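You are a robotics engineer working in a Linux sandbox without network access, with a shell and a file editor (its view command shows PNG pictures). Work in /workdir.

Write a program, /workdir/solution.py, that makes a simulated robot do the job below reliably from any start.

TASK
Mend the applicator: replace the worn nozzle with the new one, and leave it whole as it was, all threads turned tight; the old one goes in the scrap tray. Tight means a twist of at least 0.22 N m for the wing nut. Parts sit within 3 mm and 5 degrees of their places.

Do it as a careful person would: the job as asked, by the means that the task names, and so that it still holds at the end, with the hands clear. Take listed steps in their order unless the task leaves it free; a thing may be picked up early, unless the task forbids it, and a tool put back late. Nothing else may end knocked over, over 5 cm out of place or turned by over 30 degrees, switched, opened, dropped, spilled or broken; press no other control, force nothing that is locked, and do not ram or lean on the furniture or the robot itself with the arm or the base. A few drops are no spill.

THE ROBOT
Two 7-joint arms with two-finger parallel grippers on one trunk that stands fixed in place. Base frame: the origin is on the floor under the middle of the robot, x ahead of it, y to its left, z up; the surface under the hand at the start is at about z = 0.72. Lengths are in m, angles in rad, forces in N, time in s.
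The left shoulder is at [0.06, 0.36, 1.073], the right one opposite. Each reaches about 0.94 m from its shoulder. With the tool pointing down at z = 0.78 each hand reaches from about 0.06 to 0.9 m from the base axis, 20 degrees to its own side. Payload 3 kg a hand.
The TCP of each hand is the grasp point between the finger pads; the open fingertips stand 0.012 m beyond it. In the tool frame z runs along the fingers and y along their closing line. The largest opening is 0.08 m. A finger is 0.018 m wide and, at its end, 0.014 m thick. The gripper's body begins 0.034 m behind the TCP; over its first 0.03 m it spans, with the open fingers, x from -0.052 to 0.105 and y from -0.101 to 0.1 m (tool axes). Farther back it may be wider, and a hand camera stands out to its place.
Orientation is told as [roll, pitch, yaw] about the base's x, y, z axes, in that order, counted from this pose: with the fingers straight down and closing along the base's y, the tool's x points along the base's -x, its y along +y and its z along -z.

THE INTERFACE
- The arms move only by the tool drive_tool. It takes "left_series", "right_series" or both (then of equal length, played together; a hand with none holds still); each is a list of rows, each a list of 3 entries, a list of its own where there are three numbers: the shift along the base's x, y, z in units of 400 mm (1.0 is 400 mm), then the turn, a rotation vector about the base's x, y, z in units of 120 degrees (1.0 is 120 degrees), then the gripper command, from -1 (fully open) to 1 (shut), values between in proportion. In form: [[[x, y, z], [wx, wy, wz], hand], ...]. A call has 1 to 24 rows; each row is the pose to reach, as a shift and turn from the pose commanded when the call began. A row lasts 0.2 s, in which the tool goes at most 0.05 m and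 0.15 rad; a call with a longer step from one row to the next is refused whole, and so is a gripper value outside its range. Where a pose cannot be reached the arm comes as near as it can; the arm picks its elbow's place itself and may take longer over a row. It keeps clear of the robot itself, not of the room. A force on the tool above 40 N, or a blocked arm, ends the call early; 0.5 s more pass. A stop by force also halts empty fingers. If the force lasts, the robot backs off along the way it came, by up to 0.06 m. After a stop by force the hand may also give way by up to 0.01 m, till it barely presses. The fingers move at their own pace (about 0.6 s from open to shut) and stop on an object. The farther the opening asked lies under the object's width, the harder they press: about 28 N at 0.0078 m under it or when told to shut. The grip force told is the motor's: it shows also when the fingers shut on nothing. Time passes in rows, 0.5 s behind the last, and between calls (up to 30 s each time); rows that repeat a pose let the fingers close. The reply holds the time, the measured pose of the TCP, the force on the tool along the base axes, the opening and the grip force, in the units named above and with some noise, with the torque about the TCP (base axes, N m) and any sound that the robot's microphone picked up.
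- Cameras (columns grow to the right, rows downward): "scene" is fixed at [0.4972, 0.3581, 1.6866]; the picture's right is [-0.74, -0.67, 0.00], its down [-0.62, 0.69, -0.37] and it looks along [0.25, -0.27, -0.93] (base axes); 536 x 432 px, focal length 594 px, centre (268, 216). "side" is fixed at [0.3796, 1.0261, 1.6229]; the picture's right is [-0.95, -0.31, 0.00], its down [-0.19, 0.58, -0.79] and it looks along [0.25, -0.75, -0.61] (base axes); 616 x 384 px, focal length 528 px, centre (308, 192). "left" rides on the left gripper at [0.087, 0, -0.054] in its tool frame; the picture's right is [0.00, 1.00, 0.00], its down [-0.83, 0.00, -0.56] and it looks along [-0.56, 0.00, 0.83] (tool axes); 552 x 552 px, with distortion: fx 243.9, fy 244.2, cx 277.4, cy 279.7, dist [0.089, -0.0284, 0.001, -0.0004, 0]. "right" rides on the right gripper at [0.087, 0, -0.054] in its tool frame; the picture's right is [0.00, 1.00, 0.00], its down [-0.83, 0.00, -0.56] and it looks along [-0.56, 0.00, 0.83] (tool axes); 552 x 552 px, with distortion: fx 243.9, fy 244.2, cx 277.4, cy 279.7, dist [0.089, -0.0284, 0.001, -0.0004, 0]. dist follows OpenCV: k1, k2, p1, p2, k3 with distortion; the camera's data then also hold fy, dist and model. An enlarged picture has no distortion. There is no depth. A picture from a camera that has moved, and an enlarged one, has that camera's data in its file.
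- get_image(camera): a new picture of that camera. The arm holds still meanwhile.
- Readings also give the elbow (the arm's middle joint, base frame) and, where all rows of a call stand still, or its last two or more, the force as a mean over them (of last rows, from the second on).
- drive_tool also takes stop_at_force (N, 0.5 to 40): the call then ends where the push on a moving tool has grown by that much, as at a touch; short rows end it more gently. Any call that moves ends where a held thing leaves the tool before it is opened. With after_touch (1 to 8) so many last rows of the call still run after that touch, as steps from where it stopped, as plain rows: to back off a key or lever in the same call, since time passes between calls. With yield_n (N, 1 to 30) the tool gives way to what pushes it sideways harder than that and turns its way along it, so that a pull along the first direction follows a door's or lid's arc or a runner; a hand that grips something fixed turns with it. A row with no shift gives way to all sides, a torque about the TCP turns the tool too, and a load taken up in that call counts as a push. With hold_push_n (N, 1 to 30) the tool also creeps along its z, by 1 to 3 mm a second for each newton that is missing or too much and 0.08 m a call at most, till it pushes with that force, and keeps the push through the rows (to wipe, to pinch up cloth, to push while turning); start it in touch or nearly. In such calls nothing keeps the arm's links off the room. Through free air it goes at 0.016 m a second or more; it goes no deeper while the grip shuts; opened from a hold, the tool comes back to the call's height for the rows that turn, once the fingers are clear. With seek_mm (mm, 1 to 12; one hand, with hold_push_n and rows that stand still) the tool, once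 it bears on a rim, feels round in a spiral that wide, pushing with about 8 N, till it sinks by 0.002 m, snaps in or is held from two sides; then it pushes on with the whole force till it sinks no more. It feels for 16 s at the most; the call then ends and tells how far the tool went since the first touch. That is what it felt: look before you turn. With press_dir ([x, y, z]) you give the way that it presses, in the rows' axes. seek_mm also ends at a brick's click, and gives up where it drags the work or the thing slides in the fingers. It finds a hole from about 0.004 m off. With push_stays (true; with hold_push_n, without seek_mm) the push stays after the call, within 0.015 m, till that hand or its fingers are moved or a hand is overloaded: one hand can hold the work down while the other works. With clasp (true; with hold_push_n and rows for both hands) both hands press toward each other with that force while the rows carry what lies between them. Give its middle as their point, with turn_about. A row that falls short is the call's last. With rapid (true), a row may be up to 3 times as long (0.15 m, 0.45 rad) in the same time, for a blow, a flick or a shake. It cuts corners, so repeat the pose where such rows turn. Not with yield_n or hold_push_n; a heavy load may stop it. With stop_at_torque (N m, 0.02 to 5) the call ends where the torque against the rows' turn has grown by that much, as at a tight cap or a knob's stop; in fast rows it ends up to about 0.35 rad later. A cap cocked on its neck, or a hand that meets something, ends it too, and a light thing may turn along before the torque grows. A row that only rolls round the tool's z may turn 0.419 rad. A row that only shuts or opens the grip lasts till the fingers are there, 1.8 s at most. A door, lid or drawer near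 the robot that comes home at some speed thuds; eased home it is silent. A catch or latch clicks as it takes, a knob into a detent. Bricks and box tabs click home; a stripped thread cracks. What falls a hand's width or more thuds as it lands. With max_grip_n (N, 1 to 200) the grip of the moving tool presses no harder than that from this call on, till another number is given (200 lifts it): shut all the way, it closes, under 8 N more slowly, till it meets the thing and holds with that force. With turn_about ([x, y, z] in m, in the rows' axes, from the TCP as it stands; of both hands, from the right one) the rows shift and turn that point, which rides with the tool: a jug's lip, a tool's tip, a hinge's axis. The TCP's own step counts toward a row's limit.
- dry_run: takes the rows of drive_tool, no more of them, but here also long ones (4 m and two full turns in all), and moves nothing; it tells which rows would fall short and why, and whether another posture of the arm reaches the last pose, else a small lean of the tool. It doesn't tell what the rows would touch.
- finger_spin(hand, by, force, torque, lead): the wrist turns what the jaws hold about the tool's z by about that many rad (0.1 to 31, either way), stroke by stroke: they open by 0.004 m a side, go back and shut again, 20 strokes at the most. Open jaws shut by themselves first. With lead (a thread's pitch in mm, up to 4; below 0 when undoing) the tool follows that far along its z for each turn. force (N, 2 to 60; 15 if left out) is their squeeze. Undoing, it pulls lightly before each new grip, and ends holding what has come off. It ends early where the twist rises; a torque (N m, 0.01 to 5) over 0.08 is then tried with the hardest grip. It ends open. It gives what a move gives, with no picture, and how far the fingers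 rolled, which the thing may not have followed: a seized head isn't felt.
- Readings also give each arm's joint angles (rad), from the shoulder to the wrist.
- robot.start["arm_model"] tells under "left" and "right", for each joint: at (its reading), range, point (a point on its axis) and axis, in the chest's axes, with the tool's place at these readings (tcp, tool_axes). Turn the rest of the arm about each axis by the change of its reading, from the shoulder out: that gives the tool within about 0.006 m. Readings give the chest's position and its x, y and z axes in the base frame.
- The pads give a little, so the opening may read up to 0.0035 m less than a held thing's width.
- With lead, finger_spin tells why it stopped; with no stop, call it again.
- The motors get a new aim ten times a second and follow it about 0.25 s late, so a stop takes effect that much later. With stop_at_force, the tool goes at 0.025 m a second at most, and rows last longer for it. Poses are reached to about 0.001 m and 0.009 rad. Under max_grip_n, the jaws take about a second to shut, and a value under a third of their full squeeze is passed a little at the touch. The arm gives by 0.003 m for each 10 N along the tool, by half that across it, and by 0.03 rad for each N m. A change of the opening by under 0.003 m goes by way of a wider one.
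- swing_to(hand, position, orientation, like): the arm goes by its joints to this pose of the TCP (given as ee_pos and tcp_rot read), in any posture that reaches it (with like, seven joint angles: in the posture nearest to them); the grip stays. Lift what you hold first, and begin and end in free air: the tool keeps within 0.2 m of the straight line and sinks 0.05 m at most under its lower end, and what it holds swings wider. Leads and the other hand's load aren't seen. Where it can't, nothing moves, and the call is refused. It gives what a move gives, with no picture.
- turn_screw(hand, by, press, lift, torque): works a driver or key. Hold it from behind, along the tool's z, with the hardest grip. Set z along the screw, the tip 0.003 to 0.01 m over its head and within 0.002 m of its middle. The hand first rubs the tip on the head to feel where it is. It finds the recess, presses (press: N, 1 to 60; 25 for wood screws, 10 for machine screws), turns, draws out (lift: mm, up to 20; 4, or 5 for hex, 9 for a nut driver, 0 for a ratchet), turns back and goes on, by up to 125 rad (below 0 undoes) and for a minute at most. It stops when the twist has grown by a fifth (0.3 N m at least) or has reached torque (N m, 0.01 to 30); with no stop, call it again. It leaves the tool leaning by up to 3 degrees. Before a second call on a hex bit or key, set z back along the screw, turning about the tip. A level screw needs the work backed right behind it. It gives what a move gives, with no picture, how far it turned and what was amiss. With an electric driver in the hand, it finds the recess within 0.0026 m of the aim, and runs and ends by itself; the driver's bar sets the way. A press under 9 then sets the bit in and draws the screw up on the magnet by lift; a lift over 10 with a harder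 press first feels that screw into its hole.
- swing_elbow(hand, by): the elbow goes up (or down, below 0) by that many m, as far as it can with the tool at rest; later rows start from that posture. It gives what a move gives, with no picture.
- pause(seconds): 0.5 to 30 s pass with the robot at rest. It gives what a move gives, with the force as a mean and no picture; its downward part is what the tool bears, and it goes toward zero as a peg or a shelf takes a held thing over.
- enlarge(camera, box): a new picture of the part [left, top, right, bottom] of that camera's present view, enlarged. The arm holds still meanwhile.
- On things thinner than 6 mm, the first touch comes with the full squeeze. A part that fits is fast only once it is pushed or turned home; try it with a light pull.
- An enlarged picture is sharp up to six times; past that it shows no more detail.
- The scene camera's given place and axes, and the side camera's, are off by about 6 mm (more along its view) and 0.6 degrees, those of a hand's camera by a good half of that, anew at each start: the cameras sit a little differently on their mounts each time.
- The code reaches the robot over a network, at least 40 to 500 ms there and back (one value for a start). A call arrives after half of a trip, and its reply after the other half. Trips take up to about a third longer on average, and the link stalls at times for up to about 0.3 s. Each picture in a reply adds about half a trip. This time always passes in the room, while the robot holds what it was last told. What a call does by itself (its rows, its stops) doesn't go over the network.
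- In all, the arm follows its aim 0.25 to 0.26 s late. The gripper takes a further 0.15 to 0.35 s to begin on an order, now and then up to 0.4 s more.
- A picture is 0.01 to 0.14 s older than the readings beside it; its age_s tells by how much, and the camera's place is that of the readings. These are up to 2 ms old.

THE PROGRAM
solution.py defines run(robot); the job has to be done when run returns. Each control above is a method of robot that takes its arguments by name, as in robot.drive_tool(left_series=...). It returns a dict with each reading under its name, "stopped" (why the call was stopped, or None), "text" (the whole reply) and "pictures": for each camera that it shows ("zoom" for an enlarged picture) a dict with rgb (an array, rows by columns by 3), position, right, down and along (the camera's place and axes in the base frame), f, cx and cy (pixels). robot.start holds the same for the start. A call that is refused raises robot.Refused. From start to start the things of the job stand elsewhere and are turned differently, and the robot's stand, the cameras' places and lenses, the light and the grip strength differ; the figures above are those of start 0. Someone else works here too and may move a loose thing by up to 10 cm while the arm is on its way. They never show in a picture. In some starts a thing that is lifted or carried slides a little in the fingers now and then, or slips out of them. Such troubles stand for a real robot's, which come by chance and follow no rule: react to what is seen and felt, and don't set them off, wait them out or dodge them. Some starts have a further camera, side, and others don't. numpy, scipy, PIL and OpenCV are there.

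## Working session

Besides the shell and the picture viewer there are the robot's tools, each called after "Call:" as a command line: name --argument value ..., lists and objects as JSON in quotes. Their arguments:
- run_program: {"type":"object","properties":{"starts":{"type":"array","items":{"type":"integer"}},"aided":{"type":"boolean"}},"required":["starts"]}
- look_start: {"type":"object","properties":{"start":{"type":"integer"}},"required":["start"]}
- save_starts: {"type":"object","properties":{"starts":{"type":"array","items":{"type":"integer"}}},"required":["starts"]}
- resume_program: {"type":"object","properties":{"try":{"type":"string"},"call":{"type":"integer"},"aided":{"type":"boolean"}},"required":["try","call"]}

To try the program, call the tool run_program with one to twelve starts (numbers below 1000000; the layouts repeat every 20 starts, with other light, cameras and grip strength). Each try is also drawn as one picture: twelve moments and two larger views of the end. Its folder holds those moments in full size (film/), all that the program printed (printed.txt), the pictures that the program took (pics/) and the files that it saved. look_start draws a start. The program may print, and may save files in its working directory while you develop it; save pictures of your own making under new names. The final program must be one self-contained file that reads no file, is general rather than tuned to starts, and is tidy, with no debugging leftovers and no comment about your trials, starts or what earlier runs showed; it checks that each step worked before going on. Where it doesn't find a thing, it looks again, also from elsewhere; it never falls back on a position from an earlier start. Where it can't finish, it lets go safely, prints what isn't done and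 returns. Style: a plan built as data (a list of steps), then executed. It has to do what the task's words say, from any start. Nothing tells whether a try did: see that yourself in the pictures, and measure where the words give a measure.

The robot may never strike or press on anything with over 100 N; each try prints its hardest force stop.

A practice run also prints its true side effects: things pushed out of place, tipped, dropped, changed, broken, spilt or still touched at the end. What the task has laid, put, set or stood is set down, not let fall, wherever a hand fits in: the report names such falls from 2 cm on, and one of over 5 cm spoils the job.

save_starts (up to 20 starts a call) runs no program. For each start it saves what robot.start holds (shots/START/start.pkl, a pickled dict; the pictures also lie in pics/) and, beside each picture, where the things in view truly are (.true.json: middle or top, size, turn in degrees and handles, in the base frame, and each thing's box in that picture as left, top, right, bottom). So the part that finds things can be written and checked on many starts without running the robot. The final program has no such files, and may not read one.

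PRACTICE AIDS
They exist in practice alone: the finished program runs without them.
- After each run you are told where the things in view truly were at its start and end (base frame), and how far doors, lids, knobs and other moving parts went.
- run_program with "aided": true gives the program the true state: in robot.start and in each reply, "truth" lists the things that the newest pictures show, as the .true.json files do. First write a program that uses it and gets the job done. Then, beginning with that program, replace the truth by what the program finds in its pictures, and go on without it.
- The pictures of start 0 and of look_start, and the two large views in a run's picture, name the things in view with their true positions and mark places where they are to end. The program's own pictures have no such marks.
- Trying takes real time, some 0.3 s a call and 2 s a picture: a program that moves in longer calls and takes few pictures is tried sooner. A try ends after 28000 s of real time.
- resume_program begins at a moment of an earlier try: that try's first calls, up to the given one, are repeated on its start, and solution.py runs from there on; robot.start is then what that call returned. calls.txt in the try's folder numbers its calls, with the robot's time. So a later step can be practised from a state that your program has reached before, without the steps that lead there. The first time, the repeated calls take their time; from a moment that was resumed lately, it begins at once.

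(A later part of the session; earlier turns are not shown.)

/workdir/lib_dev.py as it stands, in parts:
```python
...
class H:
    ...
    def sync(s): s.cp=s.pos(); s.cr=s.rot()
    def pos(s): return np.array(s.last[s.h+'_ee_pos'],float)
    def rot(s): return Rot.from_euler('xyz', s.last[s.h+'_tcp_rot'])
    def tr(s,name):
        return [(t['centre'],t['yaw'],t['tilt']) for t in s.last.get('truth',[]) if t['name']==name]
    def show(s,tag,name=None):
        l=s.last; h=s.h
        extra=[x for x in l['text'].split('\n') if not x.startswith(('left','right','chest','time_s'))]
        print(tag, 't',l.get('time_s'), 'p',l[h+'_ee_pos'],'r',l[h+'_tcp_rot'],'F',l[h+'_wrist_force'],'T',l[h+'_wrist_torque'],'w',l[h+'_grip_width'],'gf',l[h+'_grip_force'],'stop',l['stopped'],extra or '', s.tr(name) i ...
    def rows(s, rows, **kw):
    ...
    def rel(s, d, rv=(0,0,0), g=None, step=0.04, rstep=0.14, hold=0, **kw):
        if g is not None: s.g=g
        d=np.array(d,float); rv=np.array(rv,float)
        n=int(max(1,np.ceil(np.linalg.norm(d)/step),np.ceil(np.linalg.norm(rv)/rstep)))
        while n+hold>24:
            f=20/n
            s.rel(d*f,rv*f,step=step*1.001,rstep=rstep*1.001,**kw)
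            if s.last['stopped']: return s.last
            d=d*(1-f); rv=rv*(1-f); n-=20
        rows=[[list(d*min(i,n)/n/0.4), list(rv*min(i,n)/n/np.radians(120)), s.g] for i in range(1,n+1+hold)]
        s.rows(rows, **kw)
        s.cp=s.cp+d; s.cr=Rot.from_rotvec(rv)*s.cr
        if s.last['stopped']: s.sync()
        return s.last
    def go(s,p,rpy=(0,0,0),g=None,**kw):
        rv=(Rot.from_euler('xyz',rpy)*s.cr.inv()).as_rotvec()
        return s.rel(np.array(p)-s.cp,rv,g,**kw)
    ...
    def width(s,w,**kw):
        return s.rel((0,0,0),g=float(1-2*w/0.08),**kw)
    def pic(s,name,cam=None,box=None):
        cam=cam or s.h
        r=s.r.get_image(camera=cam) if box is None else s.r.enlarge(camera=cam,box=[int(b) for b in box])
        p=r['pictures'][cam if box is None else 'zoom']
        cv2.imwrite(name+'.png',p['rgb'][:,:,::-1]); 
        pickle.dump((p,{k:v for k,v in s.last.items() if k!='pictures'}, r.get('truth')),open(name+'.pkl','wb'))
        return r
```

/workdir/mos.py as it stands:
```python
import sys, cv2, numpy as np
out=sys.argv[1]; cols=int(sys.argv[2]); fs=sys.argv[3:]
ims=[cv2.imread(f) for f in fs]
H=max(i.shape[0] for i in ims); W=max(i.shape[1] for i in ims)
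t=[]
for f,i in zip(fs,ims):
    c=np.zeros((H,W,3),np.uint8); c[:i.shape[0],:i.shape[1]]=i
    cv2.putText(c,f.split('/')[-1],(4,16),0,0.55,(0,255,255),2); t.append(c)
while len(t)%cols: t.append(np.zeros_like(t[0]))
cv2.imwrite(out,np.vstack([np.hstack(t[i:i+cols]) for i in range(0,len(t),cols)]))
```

```bash
cd /workdir; R=$(ls -d runs/* | tail -1); cat $R/printed.txt | cut -c1-250;  python3 mos.py view/m.png 4 $R/e[0-9]*.png $R/f[0-9]*.png; tail -3 $R/calls.txt
```

```text
touch t 239.2 p [0.5897, 0.3005, 0.7392] r [-0.005, -0.002, 0.004] F [0.7, -0.1, 0.5] T [-0.01, 0.0, 0.02] w 0.0161 gf 28.2 stop stopped in row 8 (left hand): the force on the tool changed by as much as was asked; the commanded pose now lies on the r
opened t 240.6 p [0.5897, 0.3007, 0.7392] r [-0.005, -0.002, 0.004] F [0.1, -0.4, 0.1] T [0.01, -0.04, 0.01] w 0.0403 gf 0.0 stop None  [([0.59, 0.301, 0.733], -22.0, 0), ([0.735, 0.194, 0.813], -90.0, 0)]
up t 241.5 p [0.5888, 0.3016, 0.78] r [-0.005, -0.002, 0.004] F [-1.4, -0.1, -0.1] T [-0.02, 0.0, 0.01] w 0.0403 gf 0.0 stop None  [([0.59, 0.301, 0.733], -22.0, 0), ([0.735, 0.194, 0.813], -90.0, 0)]
pull10 t 364.3 p [0.7351, 0.194, 0.8251] r [0.002, 0.0, 1.573] F [-6.8, -0.3, -4.8] T [-0.02, -0.23, -0.02] w 0.0164 gf 28.0 stop None  [([0.59, 0.301, 0.733], -22.0, 0), ([0.735, 0.194, 0.82], 68.0, 0)]
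pull11 t 377.8 p [0.7351, 0.193, 0.8261] r [0.0, 0.005, 1.574] F [1.2, -3.5, -3.9] T [0.04, 0.0, 0.02] w 0.0163 gf 28.0 stop None  [([0.59, 0.301, 0.733], -22.0, 0), ([0.735, 0.194, 0.82], -112.0, 0)]
pull12 t 391.2 p [0.7357, 0.1936, 0.8287] r [0.002, 0.003, 1.571] F [-2.4, -1.8, -0.1] T [-0.06, 0.05, -0.03] w 0.0166 gf 28.0 stop None  [([0.59, 0.301, 0.733], -22.0, 0), ([0.736, 0.194, 0.823], 68.0, 0)]
pull2 t 392.5 p [0.7361, 0.1936, 0.8318] r [0.002, 0.003, 1.566] F [-0.8, -0.5, 1.4] T [0.01, 0.03, -0.01] w 0.0166 gf 28.2 stop None  [([0.59, 0.301, 0.733], -22.0, 0), ([0.736, 0.194, 0.827], 68.0, 0)]
lift t 394.4 p [0.7355, 0.1938, 0.8613] r [0.002, 0.002, 1.566] F [0.1, 0.0, -0.5] T [0.0, 0.03, -0.01] w 0.0166 gf 28.3 stop None  [([0.59, 0.301, 0.733], -22.0, 0), ([0.736, 0.194, 0.856], 68.0, 0)]
touch t 401.2 p [0.5895, 0.2399, 0.7386] r [0.002, -0.002, -0.005] F [-0.6, 1.0, -1.5] T [0.0, 0.0, -0.01] w 0.0166 gf 27.7 stop stopped in row 8 (left hand): the force on the tool changed by as much as was asked; the commanded pose now lies on the r
opened t 402.4 p [0.5895, 0.2399, 0.7385] r [0.002, -0.002, -0.005] F [0.5, 0.4, 0.0] T [-0.01, -0.04, -0.03] w 0.0404 gf 0.1 stop None  [([0.59, 0.301, 0.733], -22.0, 0), ([0.59, 0.24, 0.733], -22.0, 0)]
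up t 403.4 p [0.5909, 0.2405, 0.7788] r [0.001, -0.004, -0.007] F [0.4, 0.2, -0.1] T [0.01, 0.06, 0.02] w 0.0404 gf 0.0 stop None  [([0.59, 0.301, 0.733], -22.0, 0), ([0.59, 0.24, 0.733], -22.0, 0)]
at plate t 413.7 p [0.7355, 0.2506, 0.8022] r [-0.002, -0.001, -1.569] F [-1.2, 0.3, 0.1] T [-0.04, -0.01, -0.01] w 0.0699 gf 0.0 stop None  [([0.735, 0.25, 0.794], -90.0, 0)]
grip t 415.7 p [0.7357, 0.2505, 0.8024] r [0.0, -0.001, -1.569] F [1.0, -0.5, 0.2] T [-0.03, -0.03, -0.01] w 0.0518 gf 27.5 stop None  [([0.736, 0.25, 0.794], -90.0, 0)]
lift t 417.9 p [0.7351, 0.2495, 0.8108] r [0.0, -0.001, -1.569] F [0.4, 0.8, -1.1] T [0.02, 0.01, 0.03] w 0.0518 gf 27.5 stop None  [([0.735, 0.249, 0.802], -90.0, 0)]
[([0.735, 0.249, 0.803], -90.0, 0)]
lift t 419.8 p [0.7359, 0.2505, 0.8187] r [0.0, -0.001, -1.569] F [0.3, -0.3, -3.2] T [-0.03, -0.02, 0.0] w 0.0518 gf 27.6 stop None  [([0.736, 0.25, 0.81], -90.0, 0)]
[([0.735, 0.249, 0.803], -90.0, 0)]
lift t 421.7 p [0.7359, 0.2506, 0.8264] r [0.0, -0.001, -1.569] F [0.2, -0.7, -0.8] T [0.02, 0.0, 0.01] w 0.0518 gf 28.0 stop None  [([0.736, 0.25, 0.818], -90.0, 0)]
[([0.735, 0.249, 0.803], -90.0, 0)]
lift t 423.6 p [0.7358, 0.2499, 0.8349] r [0.0, -0.001, -1.569] F [0.1, -1.8, -1.9] T [0.0, -0.04, -0.03] w 0.0518 gf 27.9 stop None  [([0.736, 0.249, 0.826], -90.0, 0)]
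[([0.735, 0.249, 0.803], -90.0, 0)]
lift t 425.5 p [0.7357, 0.2498, 0.8422] r [0.0, -0.001, -1.569] F [0.6, 0.4, -1.4] T [-0.01, 0.03, 0.0] w 0.0518 gf 28.1 stop None  [([0.736, 0.249, 0.834], -90.0, 0)]
[([0.735, 0.249, 0.803], -90.0, 0)]
lift t 427.4 p [0.736, 0.2499, 0.8503] r [0.0, -0.001, -1.569] F [0.8, 0.3, -1.7] T [0.02, 0.01, -0.02] w 0.0518 gf 27.5 stop None  [([0.736, 0.249, 0.842], -90.0, 0)]
[([0.735, 0.249, 0.803], -90.0, 0)]
touch t 437.3 p [0.6181, 0.0315, 0.7351] r [0.0, 0.003, -1.569] F [0.7, -0.2, -1.0] T [0.01, 0.0, 0.0] w 0.0518 gf 28.1 stop stopped in row 7 (left hand): the force on the tool changed by as much as was asked; the commanded pose now lies on the row's
opened t 438.6 p [0.6176, 0.0322, 0.7348] r [0.0, 0.003, -1.569] F [-0.2, -0.4, 0.6] T [0.01, -0.02, 0.03] w 0.0718 gf 0.1 stop None  [([0.618, 0.031, 0.726], -90.0, 0)]
up t 439.7 p [0.6178, 0.0319, 0.8067] r [0.002, 0.003, -1.569] F [-0.3, 0.1, -0.9] T [0.02, 0.08, -0.01] w 0.0718 gf 0.0 stop None  [([0.618, 0.031, 0.726], -90.0, 0)]
at nozzle t 449.4 p [0.7346, 0.2495, 0.8064] r [-0.003, 0.004, -0.001] F [-0.3, 1.1, -0.2] T [0.01, -0.01, 0.03] w 0.0598 gf 0.0 stop None  [([0.735, 0.249, 0.803], -90.0, 0)]
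grip t 451.0 p [0.7347, 0.2495, 0.8062] r [-0.003, 0.004, -0.001] F [0.1, -0.1, 1.0] T [-0.02, -0.01, -0.01] w 0.0314 gf 28.2 stop None  [([0.735, 0.25, 0.804], -90.0, 0)]
lift t 453.2 p [0.7347, 0.2495, 0.814] r [-0.003, 0.002, -0.001] F [-0.5, -0.1, -1.4] T [-0.03, -0.02, 0.02] w 0.0314 gf 28.1 stop None  [([0.735, 0.25, 0.811], -90.0, 0)]
lift t 455.1 p [0.7346, 0.2499, 0.8221] r [-0.003, 0.004, -0.001] F [0.0, -0.2, -0.4] T [-0.02, -0.01, 0.02] w 0.0314 gf 27.6 stop None  [([0.735, 0.25, 0.82], -90.0, 0)]
lift t 457.0 p [0.7347, 0.25, 0.8306] r [-0.003, 0.004, -0.001] F [0.4, -0.7, 0.1] T [0.01, 0.01, 0.02] w 0.0314 gf 28.0 stop None  [([0.735, 0.25, 0.828], -90.0, 0)]
touch t 464.4 p [0.7674, 0.0859, 0.7571] r [0.0, 0.002, 0.0] F [0.2, -0.7, 0.7] T [0.0, 0.01, -0.01] w 0.0314 gf 28.6 stop stopped in row 11 (left hand): the force on the tool changed by as much as was asked; the commanded pose now lies on the row's 
up t 467.1 p [0.7675, 0.0873, 0.8559] r [0.0, 0.002, 0.0] F [1.0, 1.4, -0.1] T [-0.03, 0.01, -0.03] w 0.0605 gf 0.0 stop None  [([0.768, 0.086, 0.754], -90.0, 0)]
286 469.8 s enlarge
287 470.1 s enlarge
288 471.2 s drive_tool
```

View /workdir/view/m.png

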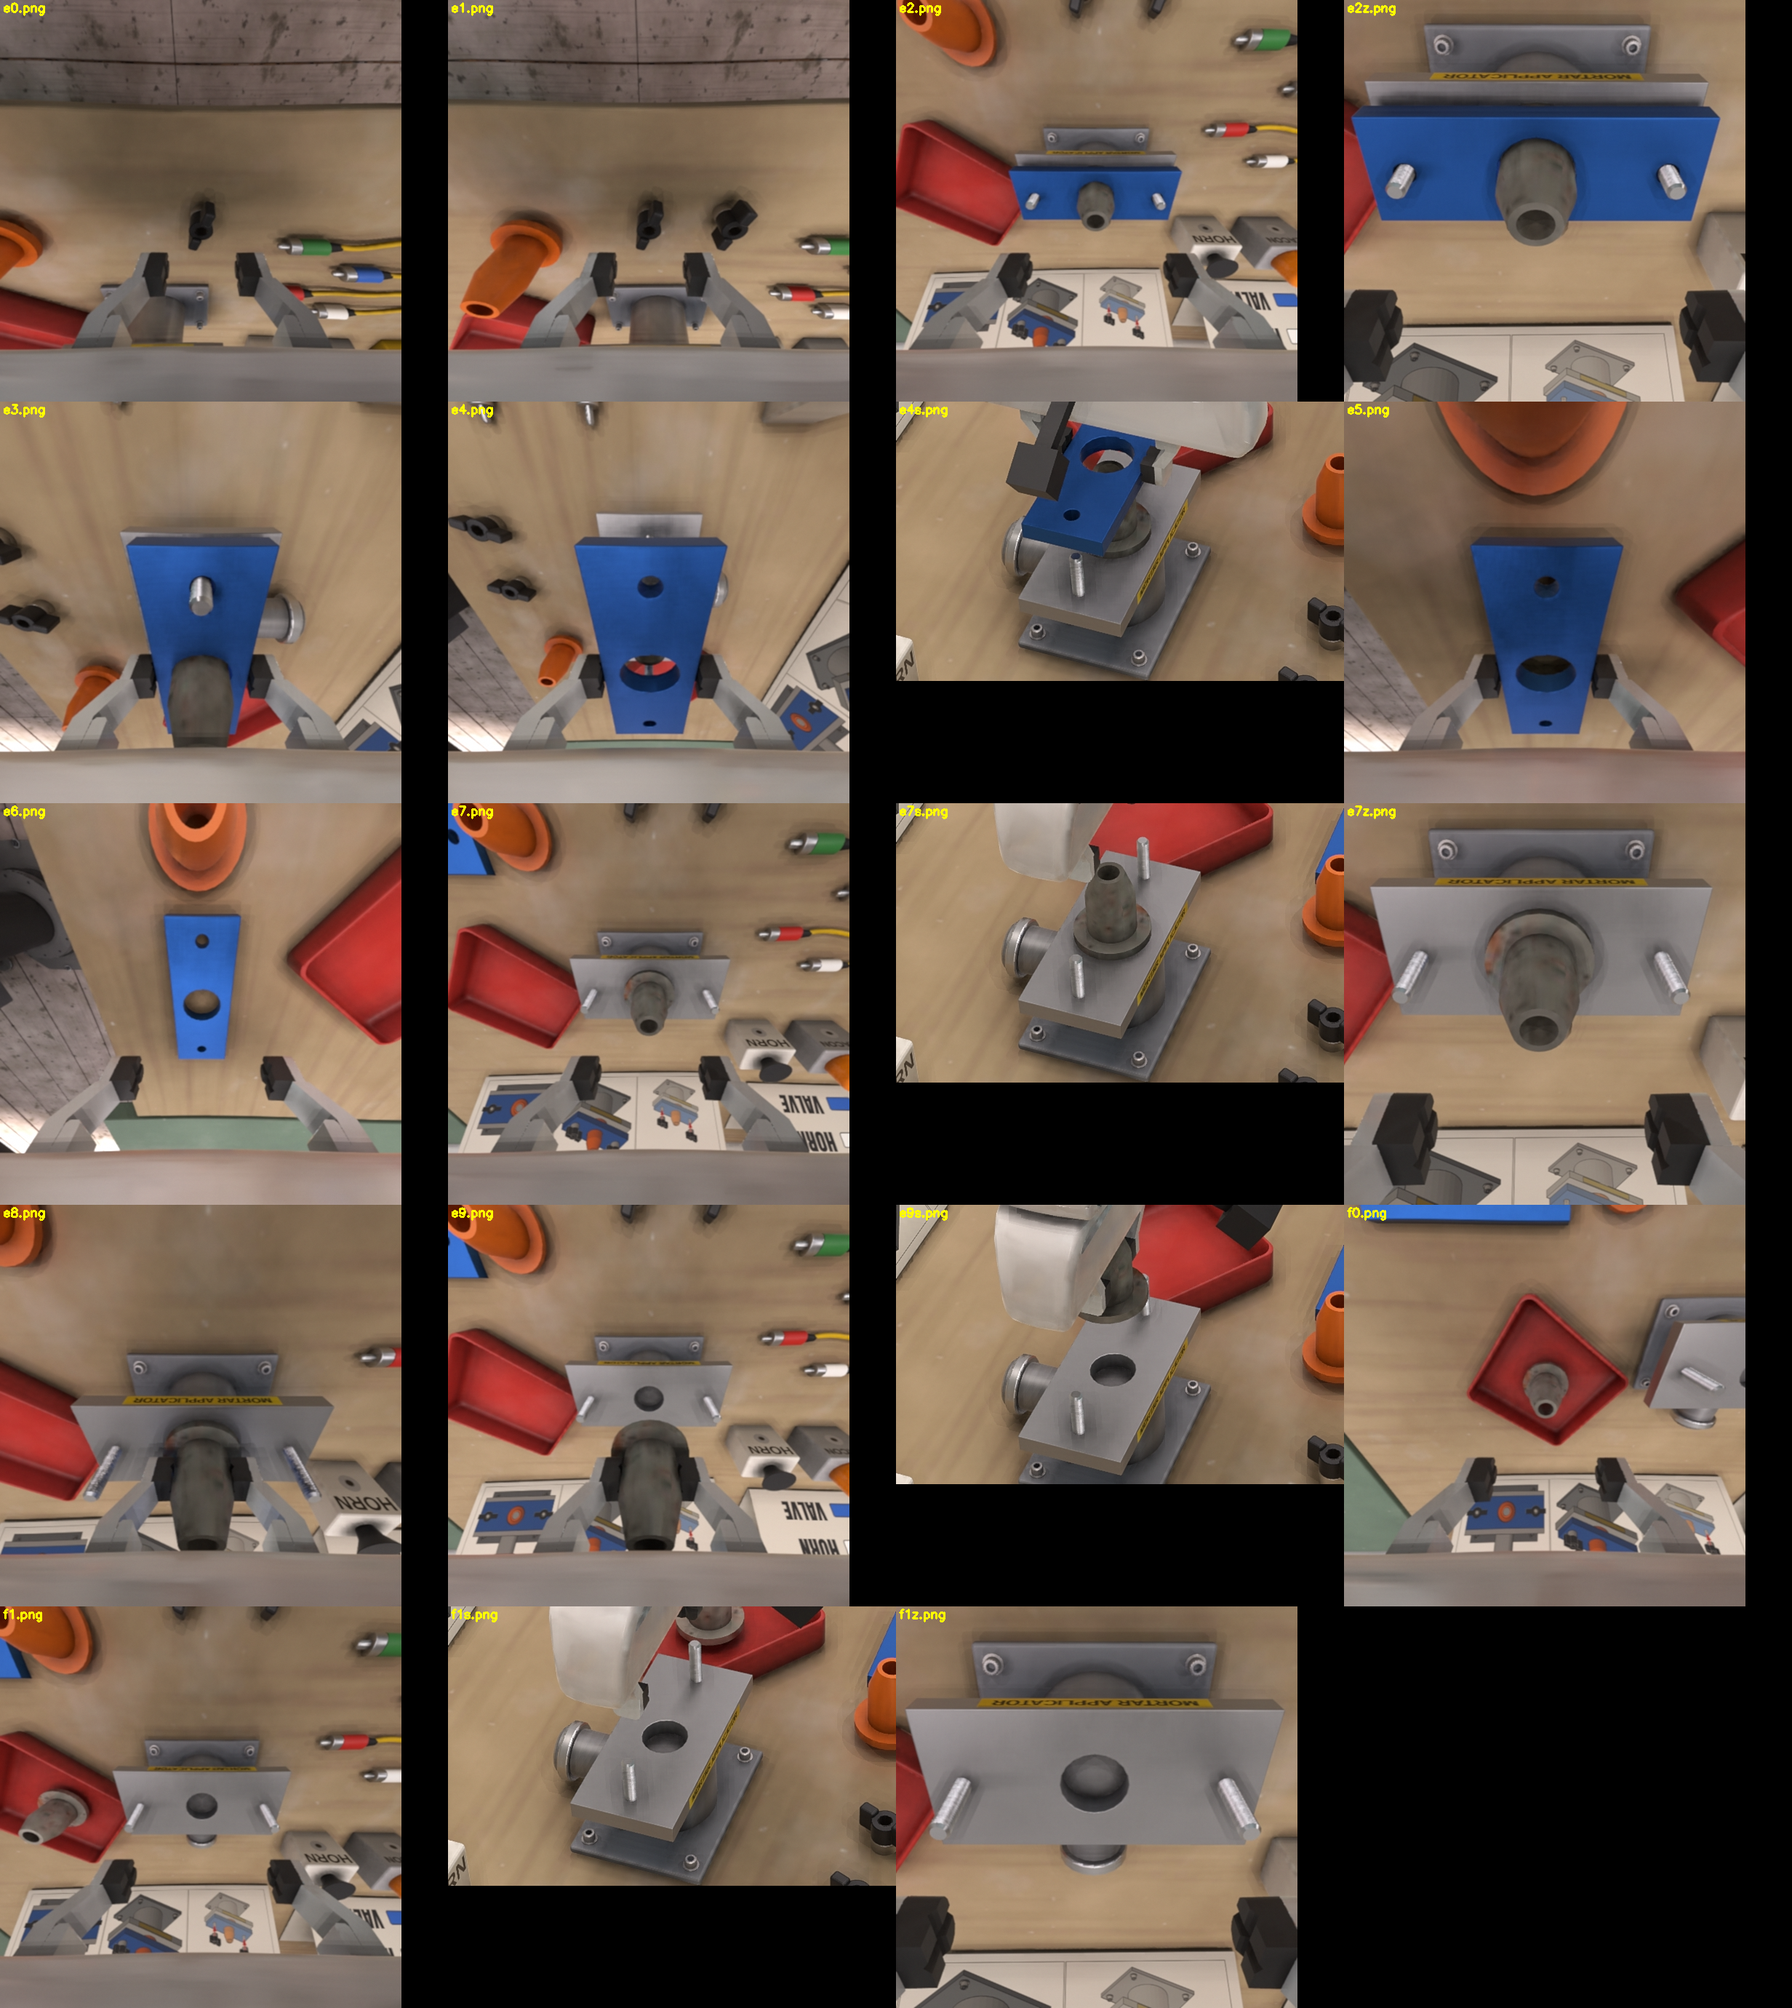

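```bash
cd /workdir; python3 - <<'EOF'
s=open('lib_dev.py').read()
s=s.replace("""'stop',l['stopped'],extra or '',""","""'stop',(l['stopped'] or '')[:60],[x[:150] for x in extra if x!=l['stopped']] or '',""")
s=s.replace("""return [(t['centre'],t['yaw'],t['tilt']) for t in s.last.get('truth',[]) if t['name']==name]""","""return [(t['centre'],t['yaw'],t['tilt']) for t in s.last.get('truth',[]) if t['name']==name]""")
open('lib_dev.py','w').write(s)
EOF
cat > exp5.py <<'EOF'
Z=np.array([0,0,1.0]); P=np.pi
def run(robot):
    h=H(robot); r=H(robot,'right')
    r.go((0.4,-0.45,1.05)); r.show('right')
    C=np.array([0.735,0.25,0])
    h.go((0.615,0.141,0.87),(0,0,0),g=-0.5); h.go((0.615,0.141,0.80),(0,0,0))
    h.go((0.615,0.141,0.754),(0,0,0),step=0.005,stop_at_force=4); h.width(0); h.show('grip','new nozzle')
    h.rel((0,0,0.11)); h.pic('g0'); h.go(C+Z*0.86); h.go(C+Z*0.825); h.pic('g1'); h.show('above','new nozzle')
    h.rel((0,0,-0.025),step=0.002,stop_at_force=4); h.show('touch','new nozzle'); h.pic('g2')
    h.width(0.055); h.rel((0,0,0.08)); h.pic('g3'); h.show('up','new nozzle')
    h.go((0.618,0.031,0.88),(0,0,P/2),g=-0.8); h.go((0.618,0.031,0.78),(0,0,P/2)); h.pic('g4');  h.show('above','clamp plate')
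    h.go((0.618,0.031,0.735),(0,0,P/2),step=0.005,stop_at_force=4); h.width(0); h.show('grip','clamp plate')
    h.rel((0,0,0.13)); h.go(C+Z*0.865,(0,0,P/2)); h.go(C+Z*0.85,(0,0,P/2)); h.pic('g5'); h.show('above','clamp plate')
    h.rel((0,0,-0.052),step=0.003,stop_at_force=4); h.show('touch','clamp plate'); h.pic('g6')
    h.width(0.07); h.rel((0,0,0.08)); h.pic('g7'); h.show('up','clamp plate')
    N=np.array([0.735,0.306,0])
    y=np.radians(-22)
    h.go((0.59,0.301,0.88),(0,0,y),g=0);h.go((0.59,0.301,0.77),(0,0,y))
    h.go((0.59,0.301,0.739),(0,0,y),step=0.005,stop_at_force=4); h.width(0); h.show('grip','wing nut')
    h.rel((0,0,0.12)); h.go(N+Z*0.86,(0,0,P/2)); h.go(N+Z*0.84,(0,0,P/2),hold=2); h.pic('g8'); h.show('above','wing nut')
    h.rel((0,0,-0.02),step=0.001,stop_at_force=3); h.show('touch','wing nut'); h.pic('g9')
    for k in range(14):
        h.rel((0,0,0),(0,0,-P),rstep=0.3,hold_push_n=4,stop_at_torque=0.25); h.show(f'turn{k}','wing nut')
        if h.last['stopped']: break
        z=h.pos()[2]
        h.width(0.044); h.sync(); h.go(N+Z*(z+0.03),(0,0,-P/2)); h.rel((0,0,0),(0,0,P),rstep=0.4); h.go(N+Z*z,(0,0,P/2),step=0.01,hold=1); h.width(0); h.show('grip')
    h.last=robot.pause(seconds=1); h.show('pause','wing nut')
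EOF
cat lib_dev.py exp5.py > solution.py
```

```text
(no output)
```

Call:
resume_program --try "runs/005_start0" --call 288 --aided true

```text
start 0: the program ran to its end; ended at 569 s after 59 calls; force stops 0; side effects: nz nut1 is still touched; picture: runs/006_start0/film.png
truly, at the start (base frame, m): new nozzle middle [0.615, 0.142, 0.75], turned -66.0 degrees; clamp plate middle [0.735, 0.25, 0.794], turned -90.0 degrees; wing nut middle [0.735, 0.306, 0.813], turned -90.0 degrees; wing nut middle [0.735, 0.194, 0.813], turned -90.0 degrees; worn nozzle middle [0.735, 0.25, 0.803], turned -90.0 degrees; scrap top [0.768, 0.086, 0.724], turned 143.0 degrees; green plug middle [0.621, 0.395, 0.727], turned 1.0 degrees; blue plug middle [0.657, 0.455, 0.727], turned 1.0 degrees; red plug middle [0.693, 0.395, 0.727], turned 1.0 degrees; white plug middle [0.729, 0.455, 0.727], turned 1.0 degrees
truly, at the end (base frame, m): new nozzle middle [0.617, 0.206, 0.751], turned -65.0 degrees; clamp plate middle [0.735, 0.249, 0.788], turned -90.0 degrees; wing nut middle [0.735, 0.306, 0.819], turned -129.0 degrees; wing nut middle [0.589, 0.24, 0.733], turned -20.0 degrees; worn nozzle middle [0.768, 0.086, 0.754], turned -90.0 degrees; scrap top [0.768, 0.086, 0.724], turned 143.0 degrees; red plug middle [0.693, 0.395, 0.727], turned 1.0 degrees; white plug middle [0.729, 0.455, 0.727], turned 1.0 degrees; green plug middle [0.621, 0.395, 0.727], turned 1.0 degrees; blue plug middle [0.657, 0.455, 0.727], turned 1.0 degrees; scrap tray middle [0.768, 0.086, 0.735], turned 143.0 degrees; applicator leaflet middle [1.039, 0.161, 0.853], turned -89.0 degrees
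 [0.02, 0.01, 0.02] w 0.052 gf 28.4 stop   [([0.736, 0.248, 0.843], -90.0, 0)]
touch t 510.6 p [0.7353, 0.2519, 0.7972] r [0.0, 0.002, 1.574] F [0.4, -0.1, -2.3] T [0.0, 0.0, 0.0] w 0.052 gf 28.0 stop   [([0.735, 0.249, 0.789], -90.0, 0)]
up t 513.7 p [0.7368, 0.2509, 0.8771] r [0.002, 0.002, 1.574] F [0.7, -0.1, -1.3] T [0.01, 0.0, -0.01] w 0.0697 gf 0.1 stop   [([0.735, 0.249, 0.788], -90.0, 0)]
grip t 522.3 p [0.5909, 0.3016, 0.7392] r [0.0, 0.0, -0.382] F [0.5, 0.1, -0.2] T [0.01, -0.02, -0.02] w 0.0177 gf 28.1 stop   [([0.591, 0.302, 0.733], -22.0, 0), ([0.589, 0.24, 0.733], -20.0, 0)]
above t 528.4 p [0.735, 0.3081, 0.8391] r [-0.001, 0.0, 1.567] F [0.3, -0.1, 0.0] T [0.01, -0.02, 0.04] w 0.0177 gf 27.5 stop   [([0.735, 0.308, 0.833], 90.0, 0), ([0.589, 0.24, 0.733], -20.0, 0)]
touch t 531.3 p [0.7356, 0.3074, 0.8331] r [-0.003, 0.0, 1.567] F [-0.3, -0.6, -0.2] T [-0.01, 0.03, 0.0] w 0.0177 gf 28.1 stop stopped in row 9 (left hand): the force on the tool changed   [([0.736, 0.307, 0.827], 90.0, 0), ([0.589, 0.24, 0.733], -20.0, 0)]
turn0 t 534.6 p [0.7352, 0.3051, 0.8263] r [0.0, 0.0, -1.574] F [-4.7, -4.9, 4.3] T [0.05, 0.05, 0.0] w 0.0177 gf 28.3 stop   [([0.735, 0.306, 0.82], -89.0, 0), ([0.589, 0.24, 0.733], -20.0, 0)]
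grip t 543.3 p [0.7352, 0.3083, 0.8241] r [0.0, 0.0, 1.58] F [-1.0, 0.1, 0.9] T [0.03, -0.02, 0.03] w 0.0175 gf 28.0 stop   
turn1 t 546.1 p [0.7351, 0.303, 0.8236] r [0.002, -0.003, -1.566] F [-0.6, -9.0, 3.3] T [0.02, 0.08, -0.03] w 0.0175 gf 27.8 stop   [([0.735, 0.306, 0.819], 91.0, 0), ([0.589, 0.24, 0.733], -20.0, 0)]
grip t 554.5 p [0.735, 0.3116, 0.821] r [-0.005, 0.003, 1.575] F [-2.8, -0.5, -0.1] T [0.0, -0.02, -0.02] w 0.0176 gf 28.6 stop   
turn2 t 557.8 p [0.7351, 0.3008, 0.8203] r [-0.002, -0.007, -1.579] F [-0.9, -16.7, 5.6] T [-0.02, 0.02, -0.02] w 0.0176 gf 27.6 stop   [([0.735, 0.306, 0.819], -84.0, 0), ([0.589, 0.24, 0.733], -20.0, 0)]
grip t 565.8 p [0.7349, 0.3174, 0.8157] r [-0.003, 0.004, 1.59] F [2.8, 1.7, 0.3] T [0.01, 0.01, 0.01] w 0.0148 gf 28.4 stop   
turn3 t 567.3 p [0.7441, 0.3153, 0.8155] r [-0.012, -0.005, 0.817] F [5.3, 1.6, -0.2] T [0.0, 0.01, 0.03] w 0.0139 gf 27.8 stop stopped in row 4 (left hand): the torque grew by the amount   [([0.735, 0.306, 0.819], -129.0, 0), ([0.589, 0.24, 0.733], -20.0, 0)]
pause t 569.0 p [0.744, 0.3154, 0.8155] r [-0.012, -0.007, 0.818] F [5.5, 0.3, 0.2] T [0.04, 0.0, 0.02] w 0.0138 gf 28.1 stop   [([0.735, 0.306, 0.819], -129.0, 0), ([0.589, 0.24, 0.733], -20.0, 0)]
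```

```bash
cd /workdir; R=$(ls -d runs/* | tail -1); cat $R/printed.txt | cut -c1-330;  python3 mos.py view/m.png 5 $R/g[0-9]*.png ; tail -3 $R/calls.txt
```

```text
right t 472.2 p [0.3996, -0.4482, 1.0496] r [0.005, 0.0, 0.0] F [0.6, -0.6, -0.3] T [0.02, 0.0, 0.01] w 0.08 gf 0.1 stop   
grip t 479.4 p [0.616, 0.1429, 0.7541] r [0.0, -0.002, -0.002] F [-0.4, 0.2, -0.7] T [0.01, -0.01, -0.02] w 0.0 gf 20.2 stop   [([0.617, 0.206, 0.751], -65.0, 0)]
above t 483.8 p [0.736, 0.2525, 0.8241] r [-0.002, 0.0, 0.003] F [-0.8, -0.2, 0.7] T [0.02, -0.02, -0.03] w 0.0 gf 20.7 stop   [([0.617, 0.206, 0.751], -65.0, 0)]
touch t 487.4 p [0.7351, 0.2502, 0.799] r [-0.002, 0.002, 0.003] F [0.0, 0.0, 0.7] T [0.0, 0.01, -0.02] w 0.0 gf 20.2 stop   [([0.617, 0.206, 0.751], -65.0, 0)]
up t 490.4 p [0.7371, 0.2521, 0.8794] r [0.0, 0.0, 0.003] F [0.5, 0.2, -0.6] T [-0.02, 0.04, 0.01] w 0.0553 gf 0.0 stop   [([0.617, 0.206, 0.751], -65.0, 0)]
above t 496.6 p [0.6178, 0.0303, 0.7793] r [-0.002, 0.002, 1.574] F [0.6, -0.3, -0.3] T [0.0, 0.02, -0.01] w 0.072 gf 0.2 stop   [([0.618, 0.031, 0.726], -90.0, 0)]
grip t 501.5 p [0.6191, 0.0323, 0.7341] r [0.002, 0.003, 1.574] F [-1.9, 0.1, 0.9] T [0.22, -0.11, 0.13] w 0.052 gf 28.2 stop   [([0.619, 0.03, 0.726], -90.0, 0)]
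above t 506.0 p [0.7363, 0.2509, 0.8519] r [0.0, 0.003, 1.574] F [0.4, 0.0, -1.4] T [0.02, 0.01, 0.02] w 0.052 gf 28.4 stop   [([0.736, 0.248, 0.843], -90.0, 0)]
touch t 510.6 p [0.7353, 0.2519, 0.7972] r [0.0, 0.002, 1.574] F [0.4, -0.1, -2.3] T [0.0, 0.0, 0.0] w 0.052 gf 28.0 stop   [([0.735, 0.249, 0.789], -90.0, 0)]
up t 513.7 p [0.7368, 0.2509, 0.8771] r [0.002, 0.002, 1.574] F [0.7, -0.1, -1.3] T [0.01, 0.0, -0.01] w 0.0697 gf 0.1 stop   [([0.735, 0.249, 0.788], -90.0, 0)]
grip t 522.3 p [0.5909, 0.3016, 0.7392] r [0.0, 0.0, -0.382] F [0.5, 0.1, -0.2] T [0.01, -0.02, -0.02] w 0.0177 gf 28.1 stop   [([0.591, 0.302, 0.733], -22.0, 0), ([0.589, 0.24, 0.733], -20.0, 0)]
above t 528.4 p [0.735, 0.3081, 0.8391] r [-0.001, 0.0, 1.567] F [0.3, -0.1, 0.0] T [0.01, -0.02, 0.04] w 0.0177 gf 27.5 stop   [([0.735, 0.308, 0.833], 90.0, 0), ([0.589, 0.24, 0.733], -20.0, 0)]
touch t 531.3 p [0.7356, 0.3074, 0.8331] r [-0.003, 0.0, 1.567] F [-0.3, -0.6, -0.2] T [-0.01, 0.03, 0.0] w 0.0177 gf 28.1 stop stopped in row 9 (left hand): the force on the tool changed   [([0.736, 0.307, 0.827], 90.0, 0), ([0.589, 0.24, 0.733], -20.0, 0)]
turn0 t 534.6 p [0.7352, 0.3051, 0.8263] r [0.0, 0.0, -1.574] F [-4.7, -4.9, 4.3] T [0.05, 0.05, 0.0] w 0.0177 gf 28.3 stop   [([0.735, 0.306, 0.82], -89.0, 0), ([0.589, 0.24, 0.733], -20.0, 0)]
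grip t 543.3 p [0.7352, 0.3083, 0.8241] r [0.0, 0.0, 1.58] F [-1.0, 0.1, 0.9] T [0.03, -0.02, 0.03] w 0.0175 gf 28.0 stop   
turn1 t 546.1 p [0.7351, 0.303, 0.8236] r [0.002, -0.003, -1.566] F [-0.6, -9.0, 3.3] T [0.02, 0.08, -0.03] w 0.0175 gf 27.8 stop   [([0.735, 0.306, 0.819], 91.0, 0), ([0.589, 0.24, 0.733], -20.0, 0)]
grip t 554.5 p [0.735, 0.3116, 0.821] r [-0.005, 0.003, 1.575] F [-2.8, -0.5, -0.1] T [0.0, -0.02, -0.02] w 0.0176 gf 28.6 stop   
turn2 t 557.8 p [0.7351, 0.3008, 0.8203] r [-0.002, -0.007, -1.579] F [-0.9, -16.7, 5.6] T [-0.02, 0.02, -0.02] w 0.0176 gf 27.6 stop   [([0.735, 0.306, 0.819], -84.0, 0), ([0.589, 0.24, 0.733], -20.0, 0)]
grip t 565.8 p [0.7349, 0.3174, 0.8157] r [-0.003, 0.004, 1.59] F [2.8, 1.7, 0.3] T [0.01, 0.01, 0.01] w 0.0148 gf 28.4 stop   
turn3 t 567.3 p [0.7441, 0.3153, 0.8155] r [-0.012, -0.005, 0.817] F [5.3, 1.6, -0.2] T [0.0, 0.01, 0.03] w 0.0139 gf 27.8 stop stopped in row 4 (left hand): the torque grew by the amount   [([0.735, 0.306, 0.819], -129.0, 0), ([0.589, 0.24, 0.733], -20.0, 0)]
pause t 569.0 p [0.744, 0.3154, 0.8155] r [-0.012, -0.007, 0.818] F [5.5, 0.3, 0.2] T [0.04, 0.0, 0.02] w 0.0138 gf 28.1 stop   [([0.735, 0.306, 0.819], -129.0, 0), ([0.589, 0.24, 0.733], -20.0, 0)]
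345 565.8 s drive_tool
346 567.3 s drive_tool
347 569.0 s pause
```

```bash
cd /workdir; python3 - <<'EOF'
s=open('lib_dev.py').read()
s=s.replace("""        s.cp=s.cp+d; s.cr=Rot.from_rotvec(rv)*s.cr
        if s.last['stopped']: s.sync()
""","""        f=1.0
        if s.last['stopped']:
            if np.linalg.norm(rv)>0.01: f=(s.rot()*s.cr.inv()).as_euler('zyx')[0]/rv[2]
            elif np.linalg.norm(d)>0: f=(s.pos()-s.cp)@d/(d@d)
        s.cp=s.cp+d*f; s.cr=Rot.from_rotvec(rv*f)*s.cr
        if 'hold_push_n' in kw: s.cp[2]=s.pos()[2]-0.0003*kw['hold_push_n']
        if 'seek_mm' in kw: s.cp[:2]=s.pos()[:2]
        if np.linalg.norm(s.last[s.h+'_wrist_force'])<2 and not s.last['stopped']: s.cp+=0.2*(s.pos()-s.cp)
""")
open('lib_dev.py','w').write(s)
EOF
cat > exp6.py <<'EOF'
Z=np.array([0,0,1.0]); P=np.pi
def nut(h,robot,xy,N,off,crack):
    h.go((*xy,0.88),(0,0,0),g=0); h.go((*xy,0.78),(0,0,0)); h.pic('n'); 
    c,yw,_=min(h.tr('wing nut'),key=lambda t:np.hypot(t[0][0]-xy[0],t[0][1]-xy[1])); y=np.radians(yw)
    h.go((*c[:2],0.77),(0,0,y)); h.go((*c[:2],0.739),(0,0,y),step=0.005,stop_at_force=4); h.width(0); h.show('grip','wing nut')
    h.rel((0,0,0.12)); h.go(N+Z*0.86,(0,0,P/2)); h.go(N+off+Z*0.84,(0,0,P/2),hold=2); h.pic('g8'); h.show('above','wing nut')
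    h.rel((0,0,-0.02),step=0.001,stop_at_force=3); h.show('touch','wing nut')
    h.rel((0,0,0),hold=3,hold_push_n=5,seek_mm=5); h.show('seek','wing nut')
    z=h.pos()[2]
    h.go(N+Z*(z-0.0005),(0,0,P/2),hold=2); h.show('centred','wing nut')
    for k in range(15):
        h.rel((0,0,-0.0006),(0,0,-P),rstep=0.2,stop_at_torque=0.12); h.show(f'turn{k}','wing nut')
        if h.last['stopped']: break
        z-=0.000625
        h.width(0.034); h.go(N+Z*(z+0.026),(0,0,-P/2)); h.rel((0,0,0),(0,0,P),rstep=0.4); h.go(N+Z*z,(0,0,P/2),step=0.01,hold=1); h.width(0)
    for i in range(30):
        h.last=robot.pause(seconds=1); h.show('pause','wing nut')
        if abs(h.last['left_wrist_torque'][2])>0.35 and not crack: break
        if h.last['left_tcp_rot'][2]<-2.5: break
        h.rel((0,0,0),(0,0,-0.08)); 
        if 'crack' in h.last['text']: h.show('CRACK')
    print(h.tr('clamp plate'))
    h.width(0.034); h.rel((0,0,0.06))
def run(robot):
    h=H(robot); r=H(robot,'right')
    r.go((0.4,-0.45,1.05))
    C=np.array([0.735,0.25,0])
    h.go((0.615,0.141,0.87),(0,0,0),g=-0.5); h.show('a','new nozzle'); h.go((0.615,0.141,0.82),(0,0,0)); h.show('b','new nozzle')
    c=h.tr('new nozzle')[0][0]; h.go((*c[:2],0.82)); h.show('c','new nozzle'); h.pic('g00')
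    h.go((*c[:2],0.754),(0,0,0),step=0.005,stop_at_force=4); h.width(0); h.show('grip','new nozzle')
    h.rel((0,0,0.11)); h.pic('g0'); h.go(C+Z*0.86); h.go(C+Z*0.825+[0.002,0.002,0]); h.pic('g1'); h.show('above','new nozzle')
    h.rel((0,0,-0.025),step=0.002,stop_at_force=4); h.show('touch','new nozzle'); h.pic('g2')
    h.rel((0,0,0),hold=3,hold_push_n=6,seek_mm=6); h.show('seek','new nozzle')
    h.width(0.055); h.rel((0,0,0.08)); h.pic('g3'); h.show('up','new nozzle')
    h.go((0.618,0.031,0.88),(0,0,P/2),g=-0.8); h.go((0.618,0.031,0.78),(0,0,P/2)); h.pic('g4');  h.show('above','clamp plate')
    h.go((0.618,0.031,0.735),(0,0,P/2),step=0.005,stop_at_force=4); h.width(0); h.show('grip','clamp plate')
    h.rel((0,0,0.13)); h.go(C+Z*0.865,(0,0,P/2)); h.go(C+Z*0.85+[0.002,0,0],(0,0,P/2+0.02)); h.pic('g5'); h.show('above','clamp plate')
    h.rel((0,0,-0.052),step=0.003,stop_at_force=4); h.show('touch','clamp plate'); h.pic('g6')
    h.rel((0,0,0),hold=3,hold_push_n=6,seek_mm=4); h.show('seek','clamp plate')
    h.width(0.07); h.rel((0,0,0.08)); h.pic('g7'); h.show('up','clamp plate')
    nut(h,robot,(0.59,0.301),np.array([0.735,0.306,0]),np.array([0.002,0.002,0]),False)
    nut(h,robot,(0.59,0.24),np.array([0.735,0.194,0]),np.array([0.0,0.0,0]),True)
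EOF
cat lib_dev.py exp6.py > solution.py
```

```text
(no output)
```

Call:
resume_program --try "runs/005_start0" --call 288 --aided true

```text
start 0: the program ran to its end; ended at 887 s after 253 calls; force stops 0; side effects: none; picture: runs/007_start0/film.png
truly, at the start (base frame, m): new nozzle middle [0.615, 0.142, 0.75], turned -66.0 degrees; clamp plate middle [0.735, 0.25, 0.794], turned -90.0 degrees; wing nut middle [0.735, 0.306, 0.813], turned -90.0 degrees; wing nut middle [0.735, 0.194, 0.813], turned -90.0 degrees; worn nozzle middle [0.735, 0.25, 0.803], turned -90.0 degrees; scrap top [0.768, 0.086, 0.724], turned 143.0 degrees; green plug middle [0.621, 0.395, 0.727], turned 1.0 degrees; blue plug middle [0.657, 0.455, 0.727], turned 1.0 degrees; red plug middle [0.693, 0.395, 0.727], turned 1.0 degrees; white plug middle [0.729, 0.455, 0.727], turned 1.0 degrees
truly, at the end (base frame, m): new nozzle middle [0.735, 0.25, 0.804], turned -62.0 degrees; clamp plate middle [0.734, 0.25, 0.796], turned -90.0 degrees; wing nut middle [0.735, 0.306, 0.811], turned 134.0 degrees; wing nut middle [0.735, 0.194, 0.82], turned -122.0 degrees; worn nozzle middle [0.768, 0.086, 0.754], turned -90.0 degrees; scrap top [0.768, 0.086, 0.724], turned 143.0 degrees; scrap tray middle [0.768, 0.086, 0.735], turned 143.0 degrees; red plug middle [0.693, 0.395, 0.727], turned 1.0 degrees; green plug middle [0.621, 0.395, 0.727], turned 1.0 degrees; white plug middle [0.729, 0.455, 0.727], turned 1.0 degrees; applicator leaflet middle [1.039, 0.161, 0.853], turned -89.0 degrees; blue plug middle [0.657, 0.455, 0.727], turned 1.0 degrees
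[0.735, 0.194, 0.82], -82.0, 0)]
pause t 855.8 p [0.7349, 0.1938, 0.8265] r [-0.011, 0.003, -1.649] F [-1.5, 0.3, 0.4] T [0.02, -0.05, -0.06] w 0.0172 gf 28.1 stop   [([0.735, 0.306, 0.811], 132.0, 0), ([0.735, 0.194, 0.82], -83.0, 0)]
pause t 858.4 p [0.7349, 0.1938, 0.8265] r [-0.009, 0.004, -1.728] F [2.2, 1.0, 1.0] T [0.01, -0.05, 0.01] w 0.0166 gf 28.5 stop   [([0.735, 0.306, 0.811], 132.0, 0), ([0.735, 0.194, 0.82], -83.0, 0)]
pause t 861.0 p [0.7348, 0.1935, 0.8265] r [-0.01, -0.002, -1.806] F [2.9, 0.5, 0.8] T [-0.06, 0.03, -0.07] w 0.0163 gf 27.9 stop   [([0.735, 0.306, 0.811], 132.0, 0), ([0.735, 0.194, 0.82], -83.0, 0)]
pause t 863.5 p [0.7348, 0.1936, 0.8265] r [-0.007, -0.002, -1.889] F [4.5, -2.3, -2.7] T [0.02, -0.1, 0.01] w 0.0163 gf 28.0 stop   [([0.735, 0.306, 0.811], 132.0, 0), ([0.735, 0.194, 0.82], -87.0, 0)]
pause t 866.2 p [0.7348, 0.1936, 0.8265] r [-0.007, 0.0, -1.965] F [4.0, -2.4, -1.7] T [0.09, 0.03, 0.0] w 0.0163 gf 28.1 stop   [([0.735, 0.306, 0.811], 132.0, 0), ([0.735, 0.194, 0.82], -91.0, 0)]
pause t 868.8 p [0.7348, 0.1936, 0.8265] r [-0.007, 0.0, -2.046] F [4.7, -2.8, -0.3] T [0.04, 0.07, 0.05] w 0.0163 gf 27.7 stop   [([0.735, 0.306, 0.811], 132.0, 0), ([0.735, 0.194, 0.82], -96.0, 0)]
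pause t 871.4 p [0.7348, 0.1936, 0.8264] r [-0.01, 0.002, -2.129] F [0.1, -0.7, -3.7] T [0.03, -0.02, 0.03] w 0.0163 gf 27.6 stop   [([0.735, 0.306, 0.811], 133.0, 0), ([0.735, 0.194, 0.82], -100.0, 0)]
pause t 874.0 p [0.7348, 0.1936, 0.8264] r [-0.012, 0.002, -2.206] F [-0.9, -0.2, -0.3] T [0.06, 0.02, 0.06] w 0.0163 gf 28.3 stop   [([0.735, 0.306, 0.811], 133.0, 0), ([0.735, 0.194, 0.82], -104.0, 0)]
pause t 876.6 p [0.7348, 0.1936, 0.8264] r [-0.012, 0.002, -2.29] F [0.0, -0.3, -3.9] T [0.03, -0.01, 0.06] w 0.0163 gf 28.0 stop   [([0.735, 0.306, 0.811], 133.0, 0), ([0.735, 0.194, 0.82], -109.0, 0)]
pause t 879.3 p [0.7348, 0.1936, 0.8264] r [-0.01, 0.004, -2.365] F [-1.8, -0.5, -2.9] T [0.01, -0.01, 0.06] w 0.0163 gf 27.7 stop   [([0.735, 0.306, 0.811], 133.0, 0), ([0.735, 0.194, 0.82], -113.0, 0)]
pause t 882.0 p [0.7347, 0.1937, 0.8264] r [-0.007, 0.005, -2.447] F [2.1, -1.7, -0.6] T [-0.15, -0.05, 0.01] w 0.0163 gf 28.3 stop   [([0.735, 0.306, 0.811], 133.0, 0), ([0.735, 0.194, 0.82], -118.0, 0)]
pause t 884.5 p [0.7347, 0.1937, 0.8264] r [-0.007, 0.004, -2.527] F [-1.4, 0.4, -0.2] T [-0.13, -0.05, 0.04] w 0.0163 gf 28.0 stop   [([0.735, 0.306, 0.811], 134.0, 0), ([0.735, 0.194, 0.82], -122.0, 0)]
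[([0.734, 0.25, 0.796], -90.0, 5)]
```

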